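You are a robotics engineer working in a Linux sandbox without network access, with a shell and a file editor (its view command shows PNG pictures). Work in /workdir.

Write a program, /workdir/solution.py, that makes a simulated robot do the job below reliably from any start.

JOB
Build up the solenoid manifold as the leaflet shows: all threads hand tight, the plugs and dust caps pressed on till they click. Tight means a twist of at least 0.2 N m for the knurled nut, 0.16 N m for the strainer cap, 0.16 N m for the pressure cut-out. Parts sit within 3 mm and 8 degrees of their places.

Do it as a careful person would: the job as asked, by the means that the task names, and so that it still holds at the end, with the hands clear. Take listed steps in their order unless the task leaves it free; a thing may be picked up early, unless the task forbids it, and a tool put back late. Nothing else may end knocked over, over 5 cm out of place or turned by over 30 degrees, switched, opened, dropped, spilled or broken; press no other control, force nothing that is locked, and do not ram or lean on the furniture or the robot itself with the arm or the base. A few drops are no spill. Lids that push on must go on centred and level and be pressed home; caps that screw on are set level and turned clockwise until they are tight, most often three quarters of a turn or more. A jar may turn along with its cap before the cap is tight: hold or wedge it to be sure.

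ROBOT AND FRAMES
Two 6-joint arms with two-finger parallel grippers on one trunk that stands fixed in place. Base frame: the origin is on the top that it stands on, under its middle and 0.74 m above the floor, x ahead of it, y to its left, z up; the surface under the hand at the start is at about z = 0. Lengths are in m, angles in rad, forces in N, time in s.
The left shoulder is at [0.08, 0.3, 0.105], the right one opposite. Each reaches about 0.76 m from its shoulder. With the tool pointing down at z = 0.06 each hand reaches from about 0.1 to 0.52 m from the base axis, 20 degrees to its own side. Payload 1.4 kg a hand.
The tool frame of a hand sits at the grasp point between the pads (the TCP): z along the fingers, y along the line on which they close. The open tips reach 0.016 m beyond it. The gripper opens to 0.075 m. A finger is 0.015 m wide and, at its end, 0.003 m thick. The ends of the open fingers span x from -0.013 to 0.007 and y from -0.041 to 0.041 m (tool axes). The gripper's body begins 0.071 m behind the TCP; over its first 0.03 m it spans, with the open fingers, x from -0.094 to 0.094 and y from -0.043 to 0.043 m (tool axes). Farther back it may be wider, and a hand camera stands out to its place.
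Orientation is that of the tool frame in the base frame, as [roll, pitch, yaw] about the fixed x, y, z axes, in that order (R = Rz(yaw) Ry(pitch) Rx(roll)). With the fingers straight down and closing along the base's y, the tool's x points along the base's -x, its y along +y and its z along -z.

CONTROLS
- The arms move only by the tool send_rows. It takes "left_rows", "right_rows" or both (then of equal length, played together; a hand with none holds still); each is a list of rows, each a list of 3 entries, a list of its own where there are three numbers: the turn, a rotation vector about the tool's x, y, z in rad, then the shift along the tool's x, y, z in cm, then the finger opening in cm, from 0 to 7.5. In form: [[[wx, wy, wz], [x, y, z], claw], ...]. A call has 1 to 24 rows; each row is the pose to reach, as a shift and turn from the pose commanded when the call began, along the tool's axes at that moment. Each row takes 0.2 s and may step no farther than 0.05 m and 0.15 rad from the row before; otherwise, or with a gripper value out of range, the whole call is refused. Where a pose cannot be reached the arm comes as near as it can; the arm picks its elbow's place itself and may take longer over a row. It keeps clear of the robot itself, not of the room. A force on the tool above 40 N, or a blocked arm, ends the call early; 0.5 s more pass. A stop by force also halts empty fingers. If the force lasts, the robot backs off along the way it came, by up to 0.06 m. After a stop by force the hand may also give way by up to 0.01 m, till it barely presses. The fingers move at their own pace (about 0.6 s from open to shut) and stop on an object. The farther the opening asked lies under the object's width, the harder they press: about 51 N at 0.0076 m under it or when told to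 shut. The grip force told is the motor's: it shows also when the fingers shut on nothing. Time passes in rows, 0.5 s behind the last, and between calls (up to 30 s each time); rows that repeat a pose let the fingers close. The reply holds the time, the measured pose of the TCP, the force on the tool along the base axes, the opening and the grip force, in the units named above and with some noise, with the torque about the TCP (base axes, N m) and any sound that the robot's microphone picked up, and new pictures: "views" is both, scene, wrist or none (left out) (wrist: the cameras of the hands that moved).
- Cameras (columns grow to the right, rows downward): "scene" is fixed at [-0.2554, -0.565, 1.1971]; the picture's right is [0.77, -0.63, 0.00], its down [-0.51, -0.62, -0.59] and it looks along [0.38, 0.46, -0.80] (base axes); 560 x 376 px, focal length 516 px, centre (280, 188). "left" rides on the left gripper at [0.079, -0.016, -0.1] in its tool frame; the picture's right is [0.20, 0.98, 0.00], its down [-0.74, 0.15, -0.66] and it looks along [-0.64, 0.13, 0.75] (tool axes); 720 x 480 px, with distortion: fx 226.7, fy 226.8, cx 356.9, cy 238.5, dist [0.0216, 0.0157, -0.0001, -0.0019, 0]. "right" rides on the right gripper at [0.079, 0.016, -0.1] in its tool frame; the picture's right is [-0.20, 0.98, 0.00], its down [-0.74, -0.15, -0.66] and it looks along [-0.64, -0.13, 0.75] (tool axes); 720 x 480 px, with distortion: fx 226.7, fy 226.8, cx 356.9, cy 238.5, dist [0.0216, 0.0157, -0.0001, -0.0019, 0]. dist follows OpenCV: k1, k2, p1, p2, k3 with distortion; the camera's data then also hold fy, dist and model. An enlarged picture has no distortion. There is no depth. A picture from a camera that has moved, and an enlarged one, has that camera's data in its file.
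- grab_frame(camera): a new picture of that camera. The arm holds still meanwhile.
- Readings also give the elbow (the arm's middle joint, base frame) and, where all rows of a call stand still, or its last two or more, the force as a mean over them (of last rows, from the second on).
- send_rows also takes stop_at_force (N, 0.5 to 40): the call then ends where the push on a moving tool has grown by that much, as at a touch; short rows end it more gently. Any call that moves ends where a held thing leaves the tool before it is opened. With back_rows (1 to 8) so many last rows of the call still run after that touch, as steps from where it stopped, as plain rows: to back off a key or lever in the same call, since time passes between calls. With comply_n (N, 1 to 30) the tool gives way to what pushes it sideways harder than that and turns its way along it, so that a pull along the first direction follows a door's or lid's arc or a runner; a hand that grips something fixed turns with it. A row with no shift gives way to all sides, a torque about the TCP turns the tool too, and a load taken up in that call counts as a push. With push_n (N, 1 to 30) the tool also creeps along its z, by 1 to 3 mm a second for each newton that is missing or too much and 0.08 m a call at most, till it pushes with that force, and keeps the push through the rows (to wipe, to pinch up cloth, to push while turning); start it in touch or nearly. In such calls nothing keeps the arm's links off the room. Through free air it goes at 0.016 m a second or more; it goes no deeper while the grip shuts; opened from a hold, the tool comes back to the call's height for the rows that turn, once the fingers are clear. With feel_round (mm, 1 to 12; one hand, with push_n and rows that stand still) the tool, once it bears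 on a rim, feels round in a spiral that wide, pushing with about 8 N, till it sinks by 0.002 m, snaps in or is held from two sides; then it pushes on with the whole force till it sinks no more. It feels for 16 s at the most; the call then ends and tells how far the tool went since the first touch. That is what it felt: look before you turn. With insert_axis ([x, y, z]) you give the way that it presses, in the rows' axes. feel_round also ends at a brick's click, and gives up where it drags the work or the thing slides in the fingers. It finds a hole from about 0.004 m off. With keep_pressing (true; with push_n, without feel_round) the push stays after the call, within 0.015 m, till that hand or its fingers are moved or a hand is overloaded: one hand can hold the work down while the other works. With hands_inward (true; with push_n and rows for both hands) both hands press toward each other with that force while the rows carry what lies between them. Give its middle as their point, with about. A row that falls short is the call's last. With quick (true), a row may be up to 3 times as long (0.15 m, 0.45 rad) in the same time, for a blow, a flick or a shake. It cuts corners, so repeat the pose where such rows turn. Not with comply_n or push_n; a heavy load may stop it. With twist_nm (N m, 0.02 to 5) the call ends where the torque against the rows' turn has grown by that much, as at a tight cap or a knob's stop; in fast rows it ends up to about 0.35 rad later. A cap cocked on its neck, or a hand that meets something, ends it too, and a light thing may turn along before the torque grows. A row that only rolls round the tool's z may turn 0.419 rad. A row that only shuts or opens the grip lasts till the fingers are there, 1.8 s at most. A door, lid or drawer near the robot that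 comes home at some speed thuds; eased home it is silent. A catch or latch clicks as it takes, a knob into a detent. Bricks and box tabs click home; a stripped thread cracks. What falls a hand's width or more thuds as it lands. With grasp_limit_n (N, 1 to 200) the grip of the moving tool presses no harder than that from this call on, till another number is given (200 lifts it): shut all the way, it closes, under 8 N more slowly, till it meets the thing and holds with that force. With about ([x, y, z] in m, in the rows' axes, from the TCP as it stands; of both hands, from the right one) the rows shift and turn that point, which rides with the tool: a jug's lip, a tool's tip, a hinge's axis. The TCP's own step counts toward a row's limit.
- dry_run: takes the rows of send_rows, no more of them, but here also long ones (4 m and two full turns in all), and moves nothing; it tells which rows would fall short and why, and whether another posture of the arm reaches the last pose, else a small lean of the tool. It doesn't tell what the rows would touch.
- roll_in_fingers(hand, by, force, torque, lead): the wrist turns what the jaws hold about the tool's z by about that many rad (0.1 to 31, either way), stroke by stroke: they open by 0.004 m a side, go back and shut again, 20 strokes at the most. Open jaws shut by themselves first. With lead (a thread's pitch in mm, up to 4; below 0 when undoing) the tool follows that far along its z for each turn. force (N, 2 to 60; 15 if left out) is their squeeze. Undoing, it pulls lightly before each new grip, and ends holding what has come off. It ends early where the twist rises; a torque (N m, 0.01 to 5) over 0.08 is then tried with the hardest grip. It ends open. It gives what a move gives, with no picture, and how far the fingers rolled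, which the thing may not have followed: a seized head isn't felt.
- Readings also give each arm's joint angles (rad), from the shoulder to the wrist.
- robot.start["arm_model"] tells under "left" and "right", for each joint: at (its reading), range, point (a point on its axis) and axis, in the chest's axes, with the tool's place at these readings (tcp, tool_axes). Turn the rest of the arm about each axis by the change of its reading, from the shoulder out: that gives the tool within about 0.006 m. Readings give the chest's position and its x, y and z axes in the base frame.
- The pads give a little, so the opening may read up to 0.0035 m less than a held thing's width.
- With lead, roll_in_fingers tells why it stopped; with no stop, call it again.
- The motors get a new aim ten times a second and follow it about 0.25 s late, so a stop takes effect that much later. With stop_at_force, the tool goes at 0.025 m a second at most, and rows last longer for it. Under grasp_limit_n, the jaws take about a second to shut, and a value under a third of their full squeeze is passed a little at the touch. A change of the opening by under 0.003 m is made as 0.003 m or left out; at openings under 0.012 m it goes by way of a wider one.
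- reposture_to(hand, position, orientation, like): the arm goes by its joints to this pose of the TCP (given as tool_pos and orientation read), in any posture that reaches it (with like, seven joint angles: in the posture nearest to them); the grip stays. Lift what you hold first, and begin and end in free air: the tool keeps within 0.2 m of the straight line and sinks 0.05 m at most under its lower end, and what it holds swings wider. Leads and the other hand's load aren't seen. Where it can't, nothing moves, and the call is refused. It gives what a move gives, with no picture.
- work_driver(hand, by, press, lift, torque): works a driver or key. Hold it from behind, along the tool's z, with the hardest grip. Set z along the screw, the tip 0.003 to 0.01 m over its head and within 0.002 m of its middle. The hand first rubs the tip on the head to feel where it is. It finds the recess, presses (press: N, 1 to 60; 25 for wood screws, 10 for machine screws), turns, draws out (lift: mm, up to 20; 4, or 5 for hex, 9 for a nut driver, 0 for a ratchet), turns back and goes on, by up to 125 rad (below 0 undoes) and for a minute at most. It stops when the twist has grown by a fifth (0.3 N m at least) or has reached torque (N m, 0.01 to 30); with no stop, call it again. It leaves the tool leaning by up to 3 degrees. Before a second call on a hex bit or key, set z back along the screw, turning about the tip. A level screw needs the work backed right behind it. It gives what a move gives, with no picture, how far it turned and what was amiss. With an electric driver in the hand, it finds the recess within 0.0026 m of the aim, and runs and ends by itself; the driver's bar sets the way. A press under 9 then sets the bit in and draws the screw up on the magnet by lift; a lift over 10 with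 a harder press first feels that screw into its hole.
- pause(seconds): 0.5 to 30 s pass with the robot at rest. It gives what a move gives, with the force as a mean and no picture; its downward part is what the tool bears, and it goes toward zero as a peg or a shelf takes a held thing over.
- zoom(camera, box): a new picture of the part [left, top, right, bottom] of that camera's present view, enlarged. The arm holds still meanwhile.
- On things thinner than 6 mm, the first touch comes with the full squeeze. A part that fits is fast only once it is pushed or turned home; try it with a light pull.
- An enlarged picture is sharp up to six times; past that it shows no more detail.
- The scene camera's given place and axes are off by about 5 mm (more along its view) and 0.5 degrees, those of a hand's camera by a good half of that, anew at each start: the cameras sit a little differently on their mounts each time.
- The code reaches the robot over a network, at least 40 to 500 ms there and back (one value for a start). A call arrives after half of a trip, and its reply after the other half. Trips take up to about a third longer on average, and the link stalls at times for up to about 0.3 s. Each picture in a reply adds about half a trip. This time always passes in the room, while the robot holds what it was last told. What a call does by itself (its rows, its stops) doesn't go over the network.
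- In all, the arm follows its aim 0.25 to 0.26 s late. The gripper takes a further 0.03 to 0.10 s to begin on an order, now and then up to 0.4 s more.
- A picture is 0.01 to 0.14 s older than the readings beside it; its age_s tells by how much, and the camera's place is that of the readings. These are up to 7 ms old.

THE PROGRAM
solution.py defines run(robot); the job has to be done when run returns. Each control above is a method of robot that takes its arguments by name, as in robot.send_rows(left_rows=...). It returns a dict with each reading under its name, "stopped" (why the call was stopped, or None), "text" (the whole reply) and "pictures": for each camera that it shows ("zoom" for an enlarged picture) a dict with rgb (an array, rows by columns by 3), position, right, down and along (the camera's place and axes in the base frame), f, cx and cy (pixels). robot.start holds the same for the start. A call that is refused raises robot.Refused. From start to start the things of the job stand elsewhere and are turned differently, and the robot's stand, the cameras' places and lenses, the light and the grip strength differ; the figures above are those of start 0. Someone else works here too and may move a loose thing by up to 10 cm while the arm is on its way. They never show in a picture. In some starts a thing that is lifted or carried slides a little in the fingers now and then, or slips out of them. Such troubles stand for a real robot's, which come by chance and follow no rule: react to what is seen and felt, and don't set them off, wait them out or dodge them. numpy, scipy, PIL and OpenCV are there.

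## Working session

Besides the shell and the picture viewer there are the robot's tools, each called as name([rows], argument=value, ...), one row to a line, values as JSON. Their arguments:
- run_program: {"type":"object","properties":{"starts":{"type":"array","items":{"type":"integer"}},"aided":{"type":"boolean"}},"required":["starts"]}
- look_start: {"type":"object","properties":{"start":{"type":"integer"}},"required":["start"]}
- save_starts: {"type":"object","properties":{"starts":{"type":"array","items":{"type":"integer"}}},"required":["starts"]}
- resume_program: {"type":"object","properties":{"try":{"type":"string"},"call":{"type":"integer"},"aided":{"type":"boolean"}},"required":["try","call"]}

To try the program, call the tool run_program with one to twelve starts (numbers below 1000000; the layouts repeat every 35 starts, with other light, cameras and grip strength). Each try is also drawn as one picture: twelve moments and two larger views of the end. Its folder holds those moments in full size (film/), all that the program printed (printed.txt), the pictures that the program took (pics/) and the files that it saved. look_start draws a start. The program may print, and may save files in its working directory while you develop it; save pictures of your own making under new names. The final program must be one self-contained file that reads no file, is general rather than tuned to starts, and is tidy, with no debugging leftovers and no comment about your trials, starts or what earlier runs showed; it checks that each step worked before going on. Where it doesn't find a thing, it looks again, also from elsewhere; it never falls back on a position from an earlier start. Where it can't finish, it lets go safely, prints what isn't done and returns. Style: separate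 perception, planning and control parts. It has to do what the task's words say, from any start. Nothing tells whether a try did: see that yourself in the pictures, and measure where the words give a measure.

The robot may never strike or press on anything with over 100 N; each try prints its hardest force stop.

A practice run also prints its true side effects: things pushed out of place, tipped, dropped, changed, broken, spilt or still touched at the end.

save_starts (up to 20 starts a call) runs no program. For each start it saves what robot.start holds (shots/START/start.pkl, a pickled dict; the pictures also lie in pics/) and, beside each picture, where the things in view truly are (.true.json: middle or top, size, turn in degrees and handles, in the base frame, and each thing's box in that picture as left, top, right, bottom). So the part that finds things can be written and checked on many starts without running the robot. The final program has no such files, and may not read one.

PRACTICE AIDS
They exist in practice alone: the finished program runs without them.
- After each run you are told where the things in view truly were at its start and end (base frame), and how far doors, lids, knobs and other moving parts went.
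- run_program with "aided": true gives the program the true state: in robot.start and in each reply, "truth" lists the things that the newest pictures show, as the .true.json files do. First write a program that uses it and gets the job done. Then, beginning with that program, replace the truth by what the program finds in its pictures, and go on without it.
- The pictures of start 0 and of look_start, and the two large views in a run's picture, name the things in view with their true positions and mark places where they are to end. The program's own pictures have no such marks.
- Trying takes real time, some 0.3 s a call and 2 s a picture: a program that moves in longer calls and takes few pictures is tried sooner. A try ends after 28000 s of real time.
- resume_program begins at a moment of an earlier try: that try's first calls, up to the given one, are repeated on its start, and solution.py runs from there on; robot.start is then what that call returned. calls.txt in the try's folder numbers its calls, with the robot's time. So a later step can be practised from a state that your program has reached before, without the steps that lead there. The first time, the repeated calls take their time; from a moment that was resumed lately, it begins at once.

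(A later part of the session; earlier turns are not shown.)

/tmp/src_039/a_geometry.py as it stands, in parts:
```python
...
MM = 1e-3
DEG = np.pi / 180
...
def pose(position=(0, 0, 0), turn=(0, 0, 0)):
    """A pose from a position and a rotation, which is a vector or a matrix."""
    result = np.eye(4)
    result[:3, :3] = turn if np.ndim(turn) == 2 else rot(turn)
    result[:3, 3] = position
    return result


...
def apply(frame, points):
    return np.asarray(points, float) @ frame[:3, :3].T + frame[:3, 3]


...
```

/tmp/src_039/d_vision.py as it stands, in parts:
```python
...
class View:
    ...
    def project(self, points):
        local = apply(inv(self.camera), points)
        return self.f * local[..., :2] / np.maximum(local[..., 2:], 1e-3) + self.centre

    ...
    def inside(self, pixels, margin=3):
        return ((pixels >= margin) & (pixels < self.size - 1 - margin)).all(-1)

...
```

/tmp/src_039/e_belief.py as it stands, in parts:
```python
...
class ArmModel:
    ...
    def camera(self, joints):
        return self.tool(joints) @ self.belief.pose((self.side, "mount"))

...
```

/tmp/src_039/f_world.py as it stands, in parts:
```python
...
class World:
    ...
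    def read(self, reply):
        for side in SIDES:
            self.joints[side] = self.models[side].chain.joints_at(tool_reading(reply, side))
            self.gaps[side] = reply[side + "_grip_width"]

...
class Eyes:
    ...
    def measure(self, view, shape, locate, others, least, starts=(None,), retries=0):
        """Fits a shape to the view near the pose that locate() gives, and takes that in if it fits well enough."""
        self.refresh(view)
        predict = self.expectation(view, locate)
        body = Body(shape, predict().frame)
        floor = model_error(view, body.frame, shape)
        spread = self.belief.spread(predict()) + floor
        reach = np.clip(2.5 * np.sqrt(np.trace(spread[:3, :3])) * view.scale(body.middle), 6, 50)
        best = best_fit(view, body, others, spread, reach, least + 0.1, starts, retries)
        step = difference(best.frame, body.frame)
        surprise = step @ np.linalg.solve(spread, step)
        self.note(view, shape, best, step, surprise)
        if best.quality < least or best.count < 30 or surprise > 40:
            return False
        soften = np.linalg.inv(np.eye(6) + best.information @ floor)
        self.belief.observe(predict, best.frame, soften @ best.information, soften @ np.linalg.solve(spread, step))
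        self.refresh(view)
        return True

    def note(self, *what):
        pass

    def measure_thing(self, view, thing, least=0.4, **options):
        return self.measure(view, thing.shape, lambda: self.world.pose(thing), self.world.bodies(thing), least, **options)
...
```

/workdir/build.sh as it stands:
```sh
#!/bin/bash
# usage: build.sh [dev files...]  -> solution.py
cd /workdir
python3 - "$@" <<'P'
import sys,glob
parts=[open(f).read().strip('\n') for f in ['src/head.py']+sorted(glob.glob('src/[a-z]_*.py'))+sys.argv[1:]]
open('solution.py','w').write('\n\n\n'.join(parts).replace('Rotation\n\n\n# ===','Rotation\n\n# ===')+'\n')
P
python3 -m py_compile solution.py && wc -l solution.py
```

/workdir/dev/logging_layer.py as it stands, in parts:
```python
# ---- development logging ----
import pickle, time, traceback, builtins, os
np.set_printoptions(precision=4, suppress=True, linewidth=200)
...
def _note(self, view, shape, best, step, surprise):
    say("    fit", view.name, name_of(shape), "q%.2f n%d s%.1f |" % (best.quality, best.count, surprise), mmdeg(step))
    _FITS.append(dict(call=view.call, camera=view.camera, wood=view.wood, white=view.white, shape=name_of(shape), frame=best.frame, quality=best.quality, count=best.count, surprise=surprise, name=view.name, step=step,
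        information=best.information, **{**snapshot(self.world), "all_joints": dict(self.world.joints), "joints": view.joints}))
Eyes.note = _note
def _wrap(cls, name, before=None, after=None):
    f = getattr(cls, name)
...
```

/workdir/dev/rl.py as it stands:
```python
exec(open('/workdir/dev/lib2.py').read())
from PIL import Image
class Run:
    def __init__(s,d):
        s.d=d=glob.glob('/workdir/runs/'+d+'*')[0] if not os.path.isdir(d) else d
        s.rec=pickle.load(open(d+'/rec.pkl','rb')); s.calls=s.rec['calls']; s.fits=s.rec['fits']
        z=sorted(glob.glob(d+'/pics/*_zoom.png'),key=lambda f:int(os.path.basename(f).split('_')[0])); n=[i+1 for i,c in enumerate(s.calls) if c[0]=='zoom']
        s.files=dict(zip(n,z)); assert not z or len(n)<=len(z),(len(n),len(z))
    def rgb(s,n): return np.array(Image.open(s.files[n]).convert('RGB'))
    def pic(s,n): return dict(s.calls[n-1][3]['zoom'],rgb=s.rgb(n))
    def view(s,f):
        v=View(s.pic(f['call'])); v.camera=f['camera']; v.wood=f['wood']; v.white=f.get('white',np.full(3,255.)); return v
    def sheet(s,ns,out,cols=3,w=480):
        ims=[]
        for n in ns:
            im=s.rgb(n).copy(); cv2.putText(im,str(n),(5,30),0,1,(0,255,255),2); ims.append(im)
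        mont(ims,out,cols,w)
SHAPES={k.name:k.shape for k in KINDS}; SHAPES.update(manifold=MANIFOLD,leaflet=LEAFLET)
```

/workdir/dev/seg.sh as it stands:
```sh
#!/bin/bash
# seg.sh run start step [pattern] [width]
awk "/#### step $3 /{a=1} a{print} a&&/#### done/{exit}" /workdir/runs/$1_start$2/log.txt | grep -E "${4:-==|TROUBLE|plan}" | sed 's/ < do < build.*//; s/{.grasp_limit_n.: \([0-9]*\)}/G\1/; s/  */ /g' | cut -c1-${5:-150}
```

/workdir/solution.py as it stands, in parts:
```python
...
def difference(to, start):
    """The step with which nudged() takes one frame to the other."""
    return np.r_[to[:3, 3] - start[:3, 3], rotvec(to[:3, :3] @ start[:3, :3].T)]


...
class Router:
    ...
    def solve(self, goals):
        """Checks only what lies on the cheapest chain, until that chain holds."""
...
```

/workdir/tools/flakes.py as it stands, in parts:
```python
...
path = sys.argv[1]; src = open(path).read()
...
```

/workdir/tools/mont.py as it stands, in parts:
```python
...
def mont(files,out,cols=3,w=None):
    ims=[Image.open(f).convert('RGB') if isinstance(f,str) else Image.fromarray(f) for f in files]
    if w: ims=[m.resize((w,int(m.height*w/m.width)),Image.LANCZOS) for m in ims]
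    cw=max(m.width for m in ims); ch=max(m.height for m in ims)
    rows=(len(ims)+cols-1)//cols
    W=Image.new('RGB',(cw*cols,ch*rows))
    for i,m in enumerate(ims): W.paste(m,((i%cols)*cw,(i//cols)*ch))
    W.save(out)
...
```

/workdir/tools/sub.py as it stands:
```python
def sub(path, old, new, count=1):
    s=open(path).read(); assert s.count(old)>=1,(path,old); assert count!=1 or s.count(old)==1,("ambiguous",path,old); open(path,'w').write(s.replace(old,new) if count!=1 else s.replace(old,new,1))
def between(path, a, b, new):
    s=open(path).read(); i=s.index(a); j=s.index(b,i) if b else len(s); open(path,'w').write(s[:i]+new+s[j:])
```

```bash
cd /workdir && dev/seg.sh 039 154 7 "==|TROUBLE|plan|AT|SEATED" 170 | head -50; echo; dev/seg.sh 039 156 7 "==|TROUBLE|plan|AT|SEATED|fit . seal|fit [a-z]* seal" 170 | head -50
```

```text
 plan seal ring cpu 1.4 l(0.021 0.144) t-7 o9 c4.5 | l(0.315 -0.036) t-7 o4 c2.0
== inspect seal ring [ 21.1 142.2 3.8] 743s
 plan seal ring cpu 1.4 l(0.020 0.145) t-7 o9 c3.9 | l(0.315 -0.036) t-7 o4 c2.0
== grasp seal ring [ 20.7 143.6 3.8] 752s
 plan seal ring cpu 0.1 l(0.316 -0.036) t-7 o4 c2.0
== carry seal ring [ 20.8 145.1 45.3] 770s
== fit_on seal ring [314.1 -37.9 121.2] 774s
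!! TROUBLE a pose is out of reach < joints_for < follow < glide < settle < hover < fit_on
 plan seal ring cpu 0.1 l(0.315 -0.036) t-7 o4 c3.0
== carry seal ring [313.5 -38.1 127.1] 777s
== fit_on seal ring [315.3 -37.5 122.3] 778s
!! TROUBLE a pose is out of reach < joints_for < follow < glide < settle < hover < fit_on
== clear seal ring [314.3 -37.1 126.9] 780s
 plan seal ring cpu 1.5 l(0.186 0.025) t-2 o9 c1.4
== carry seal ring [314.2 -37.1 126.9] 781s
== set_down seal ring [187.3 24.9 49.7] 786s
 plan seal ring cpu 0.5 l(0.186 0.022) t7 o9 c1.2 | l(0.315 -0.037) t7 o4 c1.6
== inspect seal ring [186. 24. 3.8] 794s
 plan seal ring cpu 0.2 l(0.186 0.023) t7 o9 c1.1 | l(0.315 -0.037) t7 o4 c1.6
== grasp seal ring [185.9 24.5 3.8] 796s
 plan seal ring cpu 0.0 l(0.316 -0.037) t7 o4 c1.6
== carry seal ring [186.2 25.5 43.1] 813s
== fit_on seal ring [313.2 -37.3 121.7] 817s
 AT hover [ -0.8 -0.6 112.2] tilt [0.2 0.5] turn -0.00
 AT hover [ -0.2 0.2 110.3] tilt [ 0.1 -0.2] turn -0.00
 AT lower [ 0.1 -0.6 96.1] tilt [0.4 0.1] turn 0.00
 AT hover [ 0.1 0. 99.2] tilt [0.1 0.1] turn -0.00
 AT caught [-0.4 -0.2 70.5] tilt [-0.7 -0.4] turn 0.00
 AT stir [-0.3 -0.2 71. ] tilt [-0.6 -0.4] turn 0.00
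!! TROUBLE the seal ring catches on its seat < lower < bring_down < fit_on
== looks_seated seal ring [316.9 -36.8 51.9] 849s
 SEATED seal ring True [-0.1 0.2 49.6] [ 0.2 0.1 -0. ] sd 1.4 TRUTH seal ring [0.319, -0.036, 0.052] y79.0 t0 [0.048, 0.056]

 plan seal ring cpu 0.5 l(0.547 0.347) t0 o9 c1.9 | l(0.386 0.166) t0 o4 c2.2
== inspect seal ring [546.8 346.9 3.8] 792s
 fit left seal ring q0.82 n202 s0.3 | -0.0 0.0 0.8 0.1 0.2 0.1
 fit left seal ring q0.85 n89 s2.7 | -1.5 1.6 1.0 0.2 -0.3 0.0
 plan seal ring cpu 0.3 l(0.547 0.347) t0 o9 c1.3 | l(0.386 0.166) t0 o4 c2.4
== grasp seal ring [546.7 347.2 3.8] 799s
 fit left seal ring q0.83 n222 s0.6 | 0.4 -0.2 1.0 0.0 0.2 -0.2
 fit left seal ring q0.77 n214 s0.3 | 0.0 -0.3 0.3 -0.1 -0.0 -0.0
 plan seal ring cpu 0.2 l(0.386 0.166) t0 o4 c2.5
== carry seal ring [547.8 347.5 50.6] 816s
 fit left seal ring q0.85 n150 s11.2 | -2.8 -0.6 0.7 0.1 -3.0 -0.1
== fit_on seal ring [386.4 169.1 119.2] 822s
!! TROUBLE a pose is out of reach < joints_for < follow < glide < settle < hover < fit_on
 plan seal ring cpu 0.2 l(0.384 0.165) t2 o4 c2.7
== carry seal ring [387. 169.3 123.8] 825s
 fit left seal ring q0.85 n147 s3.0 | 0.7 0.7 1.7 -0.8 0.8 0.0
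== fit_on seal ring [386.5 167.9 119. ] 830s
 AT hover [ -0.1 0.3 110.5] tilt [-0.3 0.4] turn -0.00
 fit left seal ring q0.80 n139 s0.7 | 0.4 0.9 1.6 -0.5 0.6 -0.1
 AT hover [ -0.2 -0.2 109.1] tilt [ 0. -0.1] turn 0.00
 AT lower [ 0.7 0.1 99.8] tilt [ 0. -0.4] turn -0.00
 fit left seal ring q0.20 n155 s2.6 | 0.6 0.8 1.2 0.1 0.0 -0.2
 fit left seal ring q0.61 n135 s1.0 | 1.0 1.4 -0.2 5.4 -4.7 0.1
 AT hover [-0.3 0.3 99.9] tilt [0.3 0.2] turn 0.00
 AT lower [-1. 0.7 68.6] tilt [-0.1 -0.2] turn -0.00
== looks_seated seal ring [385.9 166.4 51.9] 853s
 fit left seal ring q0.82 n179 s0.4 | 0.4 0.3 0.9 0.2 0.1 -0.1
 SEATED seal ring True [-0.1 0.2 48.5] [-0.1 0.1 -0. ] sd 1.1 TRUTH seal ring [0.389, 0.163, 0.052] y-42.0 t0 [0.048, 0.056]
```

```bash
cd /workdir && ls; ls shots | tr '\n' ' '; ls pics | head -80 | tr '\n' ' '; cat NOTES* 2>/dev/null | head -30; cat runs/039_start159/printed.txt | tail -5; ls runs/039_start159 runs/039_start159/film
```

```text
__pycache__
build.sh
dev
old
pics
runs
shots
solution.py
src
start0
tools
0 1 10 11 12 13 14 15 16 17 18 19 2 3 4 5 6 7 8 9 a.png # notes
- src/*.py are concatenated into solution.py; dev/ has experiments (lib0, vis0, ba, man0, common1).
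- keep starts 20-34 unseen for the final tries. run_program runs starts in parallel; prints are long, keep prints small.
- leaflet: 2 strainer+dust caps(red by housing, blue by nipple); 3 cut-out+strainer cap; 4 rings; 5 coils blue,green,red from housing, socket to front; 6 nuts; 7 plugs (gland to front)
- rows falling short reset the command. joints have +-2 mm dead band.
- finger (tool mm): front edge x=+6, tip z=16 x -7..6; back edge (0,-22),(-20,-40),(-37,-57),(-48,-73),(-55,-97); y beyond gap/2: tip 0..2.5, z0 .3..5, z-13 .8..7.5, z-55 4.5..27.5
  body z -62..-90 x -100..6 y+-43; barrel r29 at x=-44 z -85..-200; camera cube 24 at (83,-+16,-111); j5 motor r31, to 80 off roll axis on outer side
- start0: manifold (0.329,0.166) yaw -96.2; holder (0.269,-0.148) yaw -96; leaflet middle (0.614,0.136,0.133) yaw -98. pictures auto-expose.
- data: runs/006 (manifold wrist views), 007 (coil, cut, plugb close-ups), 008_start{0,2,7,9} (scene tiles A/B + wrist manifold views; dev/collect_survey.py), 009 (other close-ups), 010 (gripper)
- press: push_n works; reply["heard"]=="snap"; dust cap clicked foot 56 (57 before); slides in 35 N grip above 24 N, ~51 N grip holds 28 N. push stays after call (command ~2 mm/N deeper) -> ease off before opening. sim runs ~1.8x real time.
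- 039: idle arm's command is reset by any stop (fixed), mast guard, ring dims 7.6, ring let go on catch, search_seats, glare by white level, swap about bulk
end 2888s cpu 336
runs/039_start159:
calls.txt
film
film.png
log.txt
pics
printed.txt
rec.pkl
solution.py

runs/039_start159/film:
00_0s.png
01_77s.png
02_127s.png
03_254s.png
04_504s.png
05_705s.png
06_971s.png
07_1195s.png
08_1633s.png
09_2240s.png
10_2483s.png
11_2888s.png
```

```bash
cd /workdir && cat > dev/leaf_all.py <<'E'
exec(open('/workdir/dev/mk.py').read())
ims=[]
for d in sorted(glob.glob('runs/039_start*')):
    R=Run(d); best=(0,None)
    u,v=np.meshgrid(np.linspace(-205,205,520),np.linspace(292,5,364)); P=np.c_[u.ravel(),0*u.ravel(),v.ravel()]*MM
    out=np.zeros((len(P),3),np.uint8); sc=np.zeros(len(P))
    for s in R.rec['snaps'][:40]:
        L=[f for n,p,f in s['things'] if n=='leaflet']
        if not L: continue
        vw=R.view(s); Q=apply(L[0]@pose(4*MM*Z,-30.5*DEG*X),P); px=vw.project(Q); ok=vw.inside(px)&((Q-vw.eye)@vw.camera[:3,2]>0.05)
        k=vw.f/np.linalg.norm(Q-vw.eye,axis=1)*ok; m=k>sc*1.1
        im=cv2.remap(R.rgb(s['call']),np.float32(px[:,0]).reshape(u.shape),np.float32(px[:,1]).reshape(u.shape),cv2.INTER_LINEAR).reshape(-1,3)
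        out[m]=im[m]; sc[m]=k[m]
    ims.append(out.reshape(*u.shape,3))
mont(ims,'pics/a.png',4,420)
E
python3 dev/leaf_all.py
```

```text
(no output)
```

View /workdir/pics/a.png

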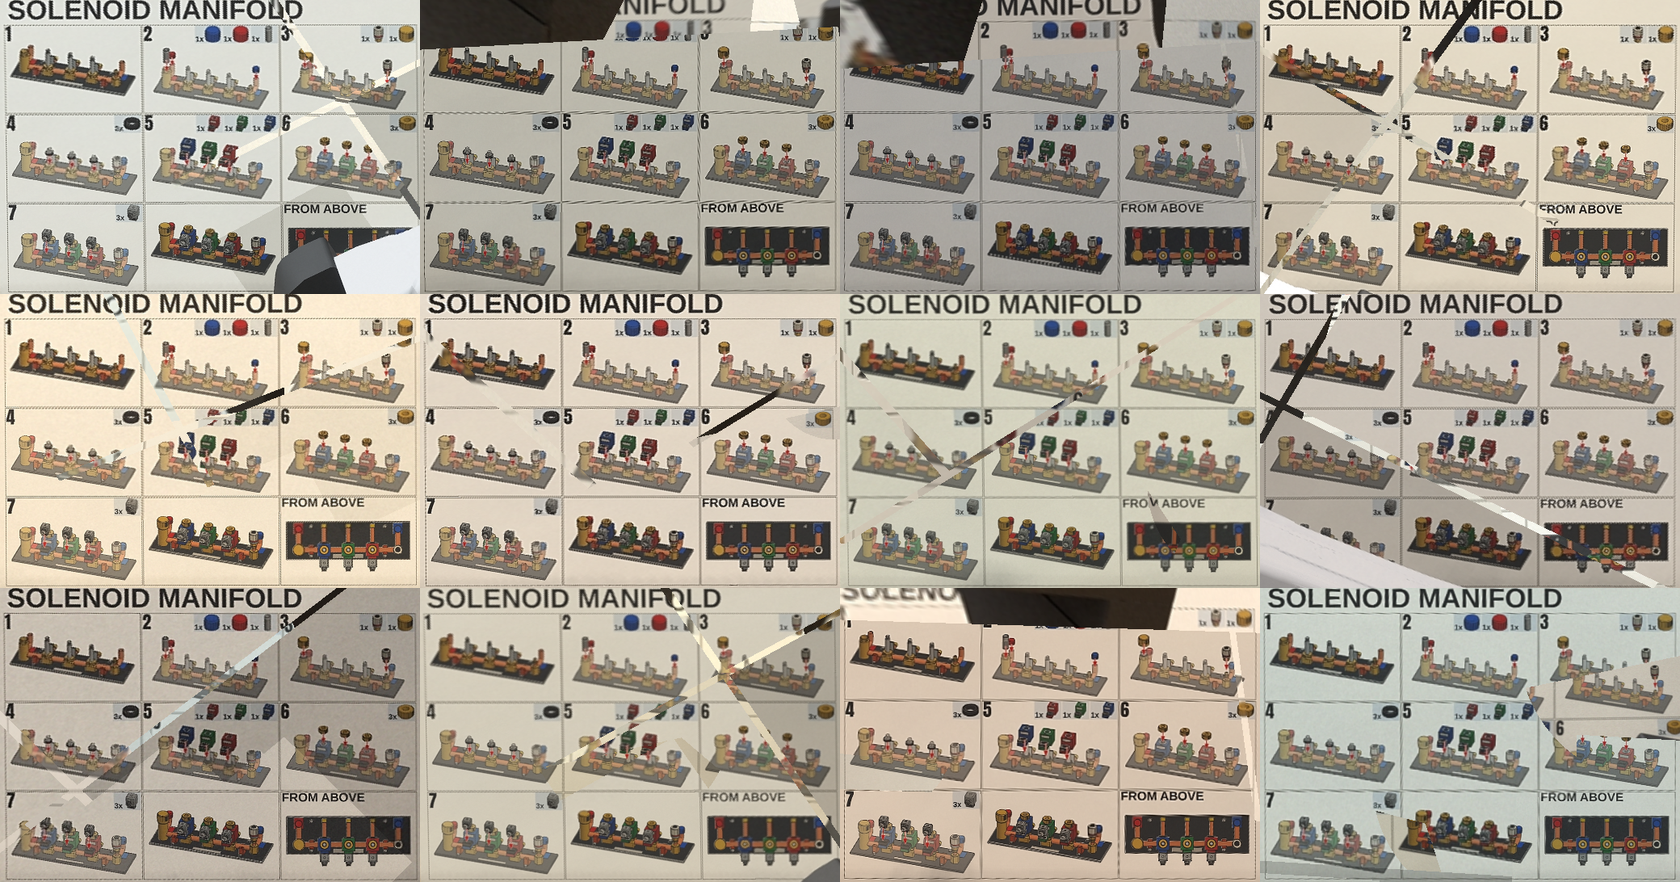

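```bash
cd /workdir && grep -l Traceback runs/0{27,33,38,39}*/log.txt; python3 - <<'E'
import sys; sys.path.insert(0,'tools')
from sub import *
f='src/f_world.py'
sub(f,'''        self.note(view, shape, best, step, surprise)
''','')
sub(f,'''    def note(self, *what):
        pass

''','')
sub('dev/logging_layer.py','Eyes.note = _note\n','''_best_fit = best_fit
def best_fit(view, body, others, spread, *a):
    best, caller = _best_fit(view, body, others, spread, *a), sys._getframe(1)
    if caller.f_code.co_name == "measure":
        step = difference(best.frame, body.frame)
        _note(caller.f_locals["self"], view, body.shape, best, step, step @ np.linalg.solve(spread, step))
    return best
''')
sub('dev/logging_layer.py','import pickle, time,','import sys, pickle, time,')
E
./build.sh && python3 tools/flakes.py solution.py; awk 'length>120' solution.py | wc -l;  awk 'length>125{print FILENAME":"FNR": "$0}' src/*.py
```

```text
2667 solution.py
unused local angles lathe
unused local grow lathe
unused local ring block
unused local a tube
unused local b tube
unused local z tube
unused local scales squeezed_ring
unused local side finger_shape
unused local z finger_shape
unused local square match
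unused local rays match
unused local links arm_bodies
unused local size tiles
unused local y find_manifold
unused local local floors
unused local known blots
unused local centre judged
unused local tool exits
unused local station add
unused local most breed
unused local tool breed
unused local widths pick_up
unused local drop put_away
unused local marks rows_along
unused local way glide
unused local height stir
unused local twist stir
unused globals ['NUT']
long line 437 126
long line 1378 127
long line 1392 126
long line 1403 127
40
src/b_models.py:204:                                 *[beads((x, 50 * side, -60), (-5, 28 * side, 0), 18) for x in (-70, -5) for side in (-1, 1)]])
src/g_finder.py:107:             return max((self.judged(guess, without, perched) for guess in guesses[:8] if guess.merit > 0.5 * guesses[0].merit),
src/g_finder.py:121:             guesses = self.guesses(view, corners.mean(0), best.kind, best.kind.leanings, [corners[:, 2].min()], others, reach)
src/g_finder.py:132:         frame = shifted(frame, (apply(found.frame, found.kind.bulk_middle) - apply(frame, found.kind.bulk_middle)) * (1, 1, 0))
```

```bash
cd /workdir && awk 'length>120{print substr(FILENAME,5,1) FNR":"$0}' src/*.py
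```

```text
b26:# that point, which lies a lead ahead of their middle. Its turns (degrees) take the part's y axis to the line of closing.
b33:    """A kind of part, standing on its origin: its looks, hull, sides to rest on, grasps and squeeze (N) for carrying."""
b61:            block((-14.3, 14.3), (-19.05, 0), (26.3, 36.8), LIGHT), block((-13.4, 13.4), (-51.7, -19), (0.3, 11.7), colour),
b96:            [block((-9.3, 9.3), (-6.85, 6.85), (0, 9.3), DARK), block((-12.5, 12.5), (-12.5, 12.5), (9.3, 36), LIGHT, 2.5),
b121:    solids = [block((-184, 184), (-29.1, 84.1), (0, 8), SLATE), rod(7, HOUSING, NIPPLE, COPPER, at=(0, 0, 28.6), axis=X),
b136:        solids += [rod(7.4, 0, STUB - 8, COPPER, at=(x, 0, 28.6), axis=Y), rod(7.4, 36.6, 65.1, COPPER, at=(x, STUB, 0)),
b153:         Step(STRAINER_CAP, (HOUSING, 0), "screw", 86, 83, 78.3, 16), Step(CUT_OUT, (NIPPLE, 0), "screw", 74, 71, 65, 22),
b196:MAST = Shape([rod(57, 0, 45, ANY, sides=12), capsule((0, 0, 40), (0, 0, 65), 41), capsule((-2, 0, 77), (-158, 0, 535), 24),
b204:                                *[beads((x, 50 * side, -60), (-5, 28 * side, 0), 18) for x in (-70, -5) for side in (-1, 1)]])
b208:         2: [((20, 0, 369), (-40, 0, 420), 46), ((-43, -14, 403), (-43, 14, 403), 45), ((-40, 0, 420), (-40, 0, 614), 38)],
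c31:            step[:, :3, :3] += np.sin(angle)[:, None, None] * cross + (1 - np.cos(angle))[:, None, None] * (cross @ cross)
d13:    """For a grid of colours relative to the bench's wood, and last for glare, how plausible each class is, from 0 to 1."""
d190:            weights = worth * sure / (1 + ((offset - slope @ step) / max(1, width / 3) / (1 + 99 * (width > 6))) ** 2) ** 2
d192:            step = np.linalg.solve(information + prior, slope.T @ (weights * offset) - prior @ difference(frame, body.frame))
e59:                self.values[key] = nudged(before[key], step[slot]) if before[key].ndim == 2 else before[key] + step[slot]
e99:            torques[:, :link + 1] += 9.81 * mass * (axes[..., 1] * arms[..., 0] - axes[..., 0] * arms[..., 1])[:, :link + 1]
f138:        leaflet = (LEAFLET_HULL, self.frame(self.leaflet)) if self.leaflet.parent else (LEAFLET_ROOM, frame @ LEAFLET_PLACE)
f267:        return self.measure(view, thing.shape, lambda: self.world.pose(thing), self.world.bodies(thing), least, **options)
f293:            world.put(world.leaflet, "manifold", LEAFLET_PLACE, spread_of([70 * MM, 20 * MM, 4 * MM], [DEG, 0, 8 * DEG]))
g57:        depth[inside], behind[inside], _ = cast([*self.world.bodies(), *view.robot], view.eye, view.rays(pixels[inside]))
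g60:        known = np.max([suits[c] * cv2.dilate(np.uint8(behind == c), np.ones((3, 3))) for c in np.unique(behind)], axis=0)
g98:        doubts = (0.06 + 40 / guess.merit) * (not usual) + 0.15 * (not borne) + 0.3 * self.crowded(core, without, 0.1 * MM)
g107:            return max((self.judged(guess, without, perched) for guess in guesses[:8] if guess.merit > 0.5 * guesses[0].merit),
g121:            guesses = self.guesses(view, corners.mean(0), best.kind, best.kind.leanings, [corners[:, 2].min()], others, reach)
g132:        frame = shifted(frame, (apply(found.frame, found.kind.bulk_middle) - apply(frame, found.kind.bulk_middle)) * (1, 1, 0))
g172:            if quality > 0.2 and not self.taken(place) and all(np.linalg.norm(place - other) > 0.02 for other in places):
h70:        """Whether a path keeps a clearance that grows, from the room at two end postures, with the distance from them."""
h110:            aim = centre + RANDOM.random() ** 2 * (RANDOM.random() * (FOLDED - centre) + RANDOM.normal(size=6) * 0.1 / SWEEP)
h215:        return sum(side == hold.side and (separation(tool, hold.tool) < (0.012, 12 * DEG)).all() for hold in self.failed) > 1
h238:                own = clearances([Body(self.kind.hull, station.frame)], apply(tool, fingers[:, :3]), fingers[:, 3], 0.01)
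h280:        tools, costs = self.hopeful_costs(self.here, arm, [k for k, grasp in enumerate(self.grasps) if grasp.width == width])
h291:        return [[Grasp(inv(self.here.frame) @ tool @ nudged(tip, share * most * free) @ inv(tip), width, 0.3 * share @ share)
h356:        reach = np.min([np.linalg.norm(spots[:, :2] - model.chain.base, axis=1) for model in world.models.values()], axis=0)
h380:        """The holds that bring the part to a step's seat, or to any free place on the bench; empty if there are none."""
i53:            entries = [[rotvec(step).tolist(), (100 * step[:3, 3]).tolist(), 100 * float(self.opening)] for step in steps]
i223:        """Lowers a part that is over the mouth. Rubber clings while it is held, so a ring that catches is left to slide."""
i262:        """Turns the part stroke by stroke until it resists, and wrings it with a harder grip; tells whether it is tight.
j73:            if self.look_with(side, point, distances, np.r_[self.arms[side].joints[0], FOLDED[1:5], roll], world.manifold):
j86:        """Views of where parts were last, of the whole bench, of what is still hidden or in doubt, and of all from near."""
j410:        """The part to go on with: one that is in a hand, on the seat or was last handled, else the nearest of its kind."""
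```

```bash
cd /workdir && cat src/d_vision.py src/e_belief.py
```

```text
# =====================================================================================================================
# Perception, one picture at a time: colours, rendering, and fitting a known shape to what is seen
# =====================================================================================================================


def colour_features(rgb):
    logs = np.log(rgb.astype(np.float32) + 8)
    return np.stack([logs[..., 0] - logs[..., 1], logs[..., 2] - logs[..., 1], logs.mean(-1)], -1)


@functools.cache
def colour_table():
    """For a grid of colours relative to the bench's wood, and last for glare, how plausible each class is, from 0 to 1."""
    grid = np.stack(np.meshgrid(*[np.linspace(-2, 2, 81)] * 3, indexing="ij"), -1).astype(np.float32)
    density = np.zeros((ANY, *grid.shape[:3]), np.float32)
    for colour, modes in COLOUR_MODES.items():
        for share, mean, spread in modes:
            density[colour] += share / np.prod(spread) * (1 + (((grid - mean) / spread) ** 2).sum(-1) / 8) ** -5.5
    plausible = np.minimum(1, 1.5 * np.sqrt(density / np.maximum(density.max(0), 1e-3)))
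    table = np.concatenate([plausible, np.ones((1, *grid.shape[:3]), np.float32)]).reshape(ANY + 1, -1)
    return np.c_[table, np.isin(range(ANY + 1), (LIGHT, STEEL, BRASS, COPPER, ANY))]


class View:
    """A picture without distortion, with its camera's pose and the parts of the robot that hide some of it."""

    def __init__(self, picture):
        self.rgb, self.f, self.centre = picture["rgb"], picture["f"], np.array([picture["cx"], picture["cy"]]) - 0.5
        axes = np.array([picture["right"], picture["down"], picture["along"]]).T
        self.camera = pose(picture["position"], Rotation.from_matrix(axes).as_matrix())
        self.size = np.array(self.rgb.shape[1::-1])
        self.tone = cv2.GaussianBlur(self.rgb.astype(np.float32), (0, 0), 0.7)
        self.robot, self.wood, self.white = [], np.array([0.24, -0.38, 4.9]), cv2.blur(self.tone, (3, 3)).max((0, 1))

    @property
    def eye(self):
        return self.camera[:3, 3]

    def weigh_wood(self, bodies, guess):
        """Takes the colour of the bare bench, against which all others are judged, from where no body hides it."""
        pixels = np.stack(np.meshgrid(*[np.linspace(8, size - 8, 30) for size in self.size]), -1).reshape(-1, 2)
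        rays = self.rays(pixels)
        bare = (cast([*bodies, *self.robot], self.eye, rays)[1] == WOOD) & (rays[:, 2] < -0.1)
        features, self.wood = colour_features(self.tone[self.index(pixels[bare])]), guess
        for spread in (0.14, 0.1, 0.06, 0.04):
            weights = np.exp(-0.5 * (((features - self.wood) / [spread, 1.5 * spread, 0.4]) ** 2).sum(1))
            self.wood = (weights @ features + guess) / (weights.sum() + 1)

    def shades(self):
        """For each pixel, its column of the colour table."""
        cells = np.clip(np.rint((colour_features(self.tone) - self.wood + 2) * 20), 0, 80)
        glare = (self.tone > np.maximum(self.white, 200) * (0.925, 0.925, 0.745)).all(-1)
        return np.where(glare, -1, cells @ [81 * 81, 81, 1]).astype(np.int32)

    def project(self, points):
        local = apply(inv(self.camera), points)
        return self.f * local[..., :2] / np.maximum(local[..., 2:], 1e-3) + self.centre

    def scale(self, point):
        """Pixels to the metre at a point."""
        return self.f / max(apply(inv(self.camera), point)[2], 0.03)

    def rays(self, pixels):
        flat = (np.reshape(pixels, (-1, 2)) - self.centre) / self.f
        return unit(np.c_[flat, np.ones(len(flat))]) @ self.camera[:3, :3].T

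    def on_plane(self, pixels, height):
        rays = self.rays(pixels)
        return self.eye + rays * (height - self.eye[2]) / np.minimum(rays[:, 2:], -1e-3)

    def inside(self, pixels, margin=3):
        return ((pixels >= margin) & (pixels < self.size - 1 - margin)).all(-1)

    def index(self, pixels):
        cells = np.clip(np.rint(pixels), 0, self.size - 1).astype(int)
        return cells[..., 1], cells[..., 0]

    def suits(self, colours, pixels):
        """How well the colours of pixels suit classes."""
        return colour_table()[colours, self.shades[self.index(pixels)]]


def cast(bodies, eye, rays, blank=WOOD):
    """For each unit ray the distance, the colour class and the normal of the nearest surface."""
    depth, normal = np.full(len(rays), 9.0), np.zeros((len(rays), 3))
    colour = np.where((rays[:, 2] > -0.05) & (blank == WOOD), ANY, blank)
    for body in bodies:
        toward = body.middle - eye
        along = rays @ toward
        near = np.flatnonzero(toward @ toward - np.maximum(along, 0) ** 2 < body.shape.radius ** 2)
        local_eye, local_rays = apply(inv(body.frame), eye), rays[near] @ body.frame[:3, :3]
        for solid in body.shape.solids if len(near) else ():
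            which, far, face = solid.hit(local_eye, local_rays)
            nearer = far < depth[near[which]]
            which = near[which[nearer]]
            depth[which], colour[which] = far[nearer], solid.colour
            normal[which] = solid.normals[face[nearer]] @ body.frame[:3, :3].T
    return depth, colour, normal


class Outline:
    """Points along the edges of a body that should show in a view, with the colours on their two sides."""

    def __init__(self, view, body, others, most=600):
        local_eye = apply(inv(body.frame), view.eye)
        ends = np.concatenate([solid.corners[solid.edges[solid.outline(local_eye)]]
                               for solid in body.shape.solids if solid.sharp])
        ends = ends[(apply(inv(view.camera) @ body.frame, ends)[..., 2] > 0.02).all(1)]
        tips = view.project(apply(body.frame, ends))
        seen = ((tips.max(1) > 0) & (tips.min(1) < view.size)).all(1)
        ends, tips = ends[seen], tips[seen]
        lengths = np.linalg.norm(tips[:, 1] - tips[:, 0], axis=1)
        marks = np.arange(1, lengths.sum(), np.clip(lengths.sum() / (4 * most), 3, 8))
        edge = np.searchsorted(np.cumsum(lengths), marks)
        share = (np.cumsum(lengths)[edge] - marks) / lengths[edge]
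        points = ends[edge, 1] + share[:, None] * (ends[edge, 0] - ends[edge, 1])
        pixels = view.project(apply(body.frame, points))
        across = unit(tips[edge, 1] - tips[edge, 0]) @ [[0, 1], [-1, 0]]
        rays = view.rays([pixels, pixels - 1.5 * across, pixels + 1.5 * across])
        depth, colour, normal = (a.reshape(3, len(points), *a.shape[1:])
                                 for a in cast([body, *others, *view.robot], view.eye, rays))
        folded = ((normal[1] * normal[2]).sum(1) < 0.85) & (colour[1] != DARK)
        shown = (view.inside(pixels, 5) & (depth[0] > np.linalg.norm(points - local_eye, axis=1) - 0.6 * MM)
                 & ((colour[1] != colour[2]) | folded))
        self.view, self.points, self.across, self.colours = view, points[shown], across[shown], colour[1:, shown]
        self.pixels, self.weights = pixels[shown], np.where(colour[1] != colour[2], 1, 0.2)[shown]

    def strength(self, shifts):
        """Points by shifts: how much the picture looks like each edge that far from where it is expected."""
        view, across = self.view, self.across[:, None]
        pixels = self.pixels[:, None] + shifts
        before, after = (sum(cv2.remap(view.tone, (pixels + side * across + k * across @ [[0, 1], [-1, 0]])
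                                       .astype(np.float32), None, cv2.INTER_LINEAR, borderMode=cv2.BORDER_REPLICATE)
                             for k in (-0.8, 0.8)) for side in (-1, 1))
        step = (after - before) / ((after + before) / 2 + 50)
        mean = step.mean(2)
        contrast = np.sqrt(mean ** 2 + 3 * ((step - mean[..., None]) ** 2).sum(2))
        suited = [0.25 + 0.75 * view.suits(colour[:, None], pixels + side * across)
                  for colour, side in zip(self.colours, (-2.5, 2.5))]
        return contrast, suited[0] * suited[1]

    def best_shift(self, reach):
        """The shift of the whole outline in the picture that suits it best, and how well."""
        steps = np.linspace(-reach, reach, 2 * int(min(reach / 2, 14)) + 1)
        shifts = np.stack(np.meshgrid(steps, steps), -1).reshape(-1, 2)
        contrast, suited = self.strength(shifts)
        merit = (np.minimum(contrast / 0.15, 1) * suited).mean(0) * (1 - 0.1 * ((shifts / reach) ** 2).sum(1))
        return shifts[merit.argmax()], merit.max()

    def offsets(self, reach):
        """How far across each point the real edge lies, and how sure that is."""
        steps = np.arange(-reach - 1, reach + 2)
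        contrast, suited = self.strength(steps[:, None] * self.across[:, None])
        left, middle, right = contrast[:, :-2], contrast[:, 1:-1], contrast[:, 2:]
        offset = steps[1:-1] + np.clip(0.5 * (right - left) / (2 * middle - right - left + 1e-9), -0.5, 0.5)
        peak = ((middle >= left) & (middle > right)) * suited[:, 1:-1]
        best = (peak * np.minimum(middle, 0.4) ** 0.7 * np.exp(-(offset / reach) ** 2)).argmax(1)
        rows = np.arange(len(best))
        return offset[rows, best], (np.minimum(1, middle / 0.15) * peak)[rows, best]

    def gradient(self, frame):
        """How far each point moves across its edge in the picture for a step of the body's frame."""
        view, world = self.view, apply(frame, self.points)
        local = apply(inv(view.camera), world)
        slope = np.c_[self.across, -(self.across * local[:, :2]).sum(1) / local[:, 2]] * view.f / local[:, 2:]
        slope = slope @ view.camera[:3, :3].T
        return np.c_[slope, np.cross(world - frame[:3, 3], slope)]


# The quality is the share of the expected edges that is seen; the last two tell that for each point on them.
Fit = collections.namedtuple("Fit", "frame quality information count pixels seen")


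def fit(view, body, others, spread, reach, start=None):
    """The pose that suits a body's edges best, given the covariance of its present one and a search width (px)."""
    prior, frame = np.linalg.inv(spread), body.frame if start is None else start
    result = Fit(frame, 0.0, np.zeros((6, 6)), 0, np.zeros((0, 2)), np.zeros(0))
    for width in ([reach, 10] if reach > 12 else [reach] if reach > 6 else []) + [6, 4, 3, 3]:
        outline = Outline(view, Body(body.shape, frame), others)
        if len(outline.points) < 12:
            return result
        if width > 6:
            offset, sure = outline.across @ outline.best_shift(width)[0], np.ones(len(outline.points))
        else:
            offset, sure = outline.offsets(width)
        slope, step = outline.gradient(frame), np.zeros(6)
        worth = min(0.5, 60 / len(offset)) / max(1, width / 3) ** 2
        for _ in range(6):
            weights = worth * sure / (1 + ((offset - slope @ step) / max(1, width / 3) / (1 + 99 * (width > 6))) ** 2) ** 2
            information = slope.T @ (slope * weights[:, None])
            step = np.linalg.solve(information + prior, slope.T @ (weights * offset) - prior @ difference(frame, body.frame))
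        frame = nudged(frame, step)
        seen = sure * (np.abs(offset - slope @ step) < 1.3)
        result = Fit(frame, np.average(seen, weights=outline.weights), information, len(offset), outline.pixels, seen)
    return result


def best_fit(view, body, others, spread, reach, enough, starts=(None,), retries=0):
    """The best of the fits from some starts, and from random ones as long as none is of enough quality."""
    fits = [fit(view, body, others, spread, reach if start is None else 10, start) for start in starts]
    while retries and max(found.quality for found in fits) < enough:
        start = nudged(body.frame, np.linalg.cholesky(spread) @ RANDOM.normal(size=6))
        fits.append(fit(view, body, others, spread, reach, start))
        retries -= 1
    best = max(fits, key=lambda found: found.quality * min(found.count, 60))
    return fit(view, body, others, spread, 6, best.frame)


def evidence(one, other):
    """How much the edges that one fit has and another has not speak for it."""
    own = np.linalg.norm(one.pixels[:, None] - other.pixels, axis=2).min(1, initial=np.inf) > 2.5
    return (one.seen[own] - 0.3).sum() / (one.count + other.count + 1)


Match = collections.namedtuple("Match", "frame gain quality shown")


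def match(view, shape, frames, others, reach):
    """Renders poses of a shape and slides them over the picture by up to reach (m); gives the best of each.

    The gain is the area (square mm) that the shape explains better than the other bodies and the bench do."""
    middle = apply(frames[0], shape.middle)
    cell, half = shape.radius / 17, 21
    slide, pitch = int(reach / cell) + 1, cell * view.scale(middle)
    steps = np.arange(-half - slide, half + slide + 1) * pitch
    pixels = view.project(middle) + np.stack(np.meshgrid(steps, steps), -1)
    depth, behind, _ = cast([*others, *view.robot], view.eye, view.rays(pixels))
    depth, behind = depth.reshape(pixels.shape[:2]), behind.reshape(pixels.shape[:2])
    shown = view.inside(pixels) & (depth > np.linalg.norm(middle - view.eye) - min(shape.radius, 0.03))
    suits = sum(view.suits(slice(None), pixels + pitch * np.array(corner))
                for corner in itertools.product((-0.25, 0.25), repeat=2)) / 4
    square = np.ones((3, 3), np.uint8)
    known = np.max([suits[c] * cv2.dilate(np.uint8(behind == c), square) for c in np.unique(behind)], axis=0)
    rays = view.rays(pixels[slide:-slide, slide:-slide])
    drawn = np.array([cast([Body(shape, frame)], view.eye, rays, blank=-1)[1] for frame in frames])
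    inner = drawn >= 0
    rim = np.array([cv2.dilate(np.uint8(mask).reshape(2 * half + 1, -1), square, iterations=3).ravel()
                    for mask in inner]) & ~inner

    def total(values, masks):
        windows = np.lib.stride_tricks.sliding_window_view(np.float32(values * shown), (2 * half + 1,) * 2)
        return windows.reshape(-1, masks.shape[1]) @ np.float32(masks.T)

    agreed = sum(total(suits[c], drawn == c) for c in np.unique(drawn[inner]))
    area, stray = total(1, inner), total(1 - known, rim)
    gain = (agreed - total(known, inner) - 0.5 * stray) * (cell / MM) ** 2
    quality = np.minimum(agreed / (area + 1), 1 - stray / (total(1, rim) + 1))
    matches = []
    for k, best in enumerate(gain.argmax(0)):
        centre = apply(frames[k], shape.middle)
        shift = (np.array(divmod(best, 2 * slide + 1))[::-1] - slide) * pitch
        moved = shifted(frames[k], view.on_plane(view.project(centre) + shift, centre[2])[0] - centre)
        matches.append(Match(moved, gain[best, k], quality[best, k], area[best, k] / (inner[k].sum() + 1)))
    return sorted(matches, key=lambda found: -found.gain)


def presence(view, body, others):
    """From -1 to 1: how much better the picture's colours suit the scene with a body than without it."""
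    steps = np.linspace(-1, 1, 41) * body.shape.radius * view.scale(body.middle)
    pixels = view.project(body.middle) + np.stack(np.meshgrid(steps, steps), -1).reshape(-1, 2)
    pixels = pixels[view.inside(pixels)]
    there, gone = (cast([*bodies, *others, *view.robot], view.eye, view.rays(pixels))[1] for bodies in ([body], []))
    telling = (there != gone) & (there != ANY) & (gone != ANY)
    return (view.suits(there, pixels) - view.suits(gone, pixels))[telling].sum() / (telling.sum() + 60)
# =====================================================================================================================
# Perception over time: one Kalman filter for the errors of the arms and cameras and for the poses of all things
# =====================================================================================================================

BELIEF_SIZE = 6 * 34


class Uncertain:
    """A pose, with the slope that tells how it moves with the belief's errors."""

    def __init__(self, frame, slope=None):
        self.frame, self.slope = frame, np.zeros((6, BELIEF_SIZE)) if slope is None else slope

    def __matmul__(self, other):
        frame = self.frame @ other.frame
        return Uncertain(frame, carrying(frame[:3, 3] - self.frame[:3, 3]) @ self.slope
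                         + turning(self.frame) @ other.slope)

    def inverse(self):
        return Uncertain(inv(self.frame), -turning(self.frame).T @ carrying(-self.frame[:3, 3]) @ self.slope)


class Belief:
    """Entries of six numbers each, poses or joint vectors, with the joint covariance of their errors."""

    def __init__(self):
        self.values, self.slots, self.covariance = {}, {}, np.zeros((BELIEF_SIZE, BELIEF_SIZE))

    def put(self, key, value, spread, slope=None):
        """Sets an entry whose error is the slope times the errors so far, plus new noise."""
        slot = self.slots.setdefault(key, slice(6 * len(self.slots), 6 * len(self.slots) + 6))
        slope = np.zeros((6, BELIEF_SIZE)) if slope is None else slope
        rows = slope @ self.covariance
        self.covariance[slot], self.covariance[:, slot] = rows, rows.T
        self.covariance[slot, slot] = rows @ slope.T + spread
        self.values[key] = value

    def loosen(self, key, spread):
        self.covariance[self.slots[key], self.slots[key]] += spread

    def slope(self, key):
        return np.eye(BELIEF_SIZE)[self.slots[key]]

    def pose(self, key):
        return Uncertain(self.values[key], self.slope(key))

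    def spread(self, uncertain):
        return uncertain.slope @ self.covariance @ uncertain.slope.T

    def observe(self, predict, measured, information, evidence):
        """Takes in a pose that was measured, with its information and the information vector left over at it."""
        before, step = dict(self.values), np.zeros(BELIEF_SIZE)
        for _ in range(3):
            expected = predict()
            shared = self.covariance @ expected.slope.T
            gain = shared @ np.linalg.inv(np.eye(6) + information @ expected.slope @ shared)
            step = gain @ (information @ (difference(measured, expected.frame) + expected.slope @ step) + evidence)
            for key, slot in self.slots.items():
                self.values[key] = nudged(before[key], step[slot]) if before[key].ndim == 2 else before[key] + step[slot]
        self.covariance -= gain @ information @ shared.T
        self.covariance = (self.covariance + self.covariance.T) / 2


class ArmModel:
    """Where an arm truly is for given joint readings: offsets, gearing, sag, a displaced foot, and a local slack."""

    MIDDLE = np.array([0, 0.5, 1.2, 1.0, np.pi / 2, 0])
    MASSES = [(1, 1.5, (20, 0, 237)), (2, 1.0, (-10, 0, 490)), (3, 0.45, (-60, 0, 650)), (4, 0.4, (-40, 0, 723)),
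              (5, 0.75, (-31, 0, 769))]
    OFFSET = np.diag([0.015, 0.015, 0.03, 0.07, 0.05, 0.05]) ** 2
    SLACK = spread_of(0.6 * MM, 0.2 * DEG)

    def __init__(self, belief, side, start):
        self.belief, self.side = belief, side
        self.chain = Chain(start["arm_model"][side], np.array(start["chest position"]))
        self.foot = pose([*self.chain.base, 0])
        self.mount = inv(tool_reading(start, side)) @ View(start["pictures"][side]).camera
        self.camera_y = round(self.mount[1, 3] / MM)
        self.last_seen = self.chain.joints_at(tool_reading(start, side))
        for name, value, spread in (
                ("offset", np.zeros(6), self.OFFSET), ("gearing", np.zeros(6), np.eye(6) * 0.006 ** 2),
                ("sag", np.array([0, 1, 1, 6, 6, 6]) * 1e-3, np.diag(np.array([0.01, 1, 1, 5, 5, 5]) * 1e-3) ** 2),
                ("slack", np.eye(4), self.SLACK), ("mount", self.mount, spread_of(3 * MM, 0.25 * DEG))):
            belief.put((side, name), value, spread)
        # The finger tips start within millimetres of their reading: the foot makes up for what the offsets shift them.
        shift = np.diag([1, 1, 1, 0, 0, 0]) @ self.chain.jacobian(self.last_seen) @ belief.slope((side, "offset"))
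        belief.put((side, "foot"), self.foot, spread_of(4.5 * MM, 0.5 * DEG), -shift)

    def entry(self, name):
        return self.belief.values[self.side, name]

    def weights(self, joints):
        """The torque that gravity puts on each joint, for rows of joint angles."""
        links, chain = self.chain.links(joints), self.chain
        points = np.einsum("nkij,kj->nki", links[..., :3, :3], chain.points) + links[..., :3, 3]
        axes, torques = np.einsum("nkij,kj->nki", links[..., :3, :3], chain.axes), np.zeros((len(joints), 6))
        for link, mass, place in self.MASSES:
            arms = (links[:, link] @ self.foot @ np.r_[np.array(place) * MM, 1])[:, None, :3] - points
            torques[:, :link + 1] += 9.81 * mass * (axes[..., 1] * arms[..., 0] - axes[..., 0] * arms[..., 1])[:, :link + 1]
        return torques

    def error(self, joints):
        return (self.entry("offset") + self.entry("gearing") * (joints - self.MIDDLE)
                + self.entry("sag") * self.weights(joints))

    def links(self, joints):
        """For rows of readings, the true poses of the links about the foot, and of the tool."""
        links = self.entry("foot") @ inv(self.foot) @ self.chain.links(joints + self.error(joints))
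        return links @ self.foot, links[:, 5] @ self.chain.tool @ self.entry("slack")

    def tool(self, joints):
        """The tool's true pose at a reading."""
        true = joints + self.error(joints[None])[0]
        slopes = [self.belief.slope((self.side, name)) * np.reshape(factor, (-1, 1)) for name, factor in
                  (("offset", 1), ("gearing", joints - self.MIDDLE), ("sag", self.weights(joints[None])))]
        reach = Uncertain(inv(self.foot) @ self.chain.forward(true), self.chain.jacobian(true) @ sum(slopes))
        return self.belief.pose((self.side, "foot")) @ reach @ self.belief.pose((self.side, "slack"))

    def camera(self, joints):
        return self.tool(joints) @ self.belief.pose((self.side, "mount"))

    def inverse(self, tools):
        """The readings at which the tool truly has these poses, and the room that they leave to the limits."""
        joints, room = self.chain.inverse(self.foot @ inv(self.entry("foot")) @ tools @ inv(self.entry("slack")))
        near = np.flatnonzero(room > 0)
        joints[near] -= self.error(joints[near] - self.entry("offset"))
        room[near] = np.minimum(room[near], self.chain.room(joints[near]))
        return joints, room

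    def forget(self, joints):
        """The slack that was learnt in one posture holds only near it, and the offsets creep as the arm moves."""
        moved = np.linalg.norm((joints - self.last_seen) * [1, 1, 1, 1, 1, 0.5])
        key, kept, self.last_seen = (self.side, "slack"), np.exp(-moved / 1.2), joints
        self.belief.loosen((self.side, "offset"), 0.0025 * moved * self.OFFSET)
        self.belief.put(key, nudged(np.eye(4), kept * difference(self.entry("slack"), np.eye(4))),
                        (1 - kept ** 2) * self.SLACK, kept * self.belief.slope(key))
```

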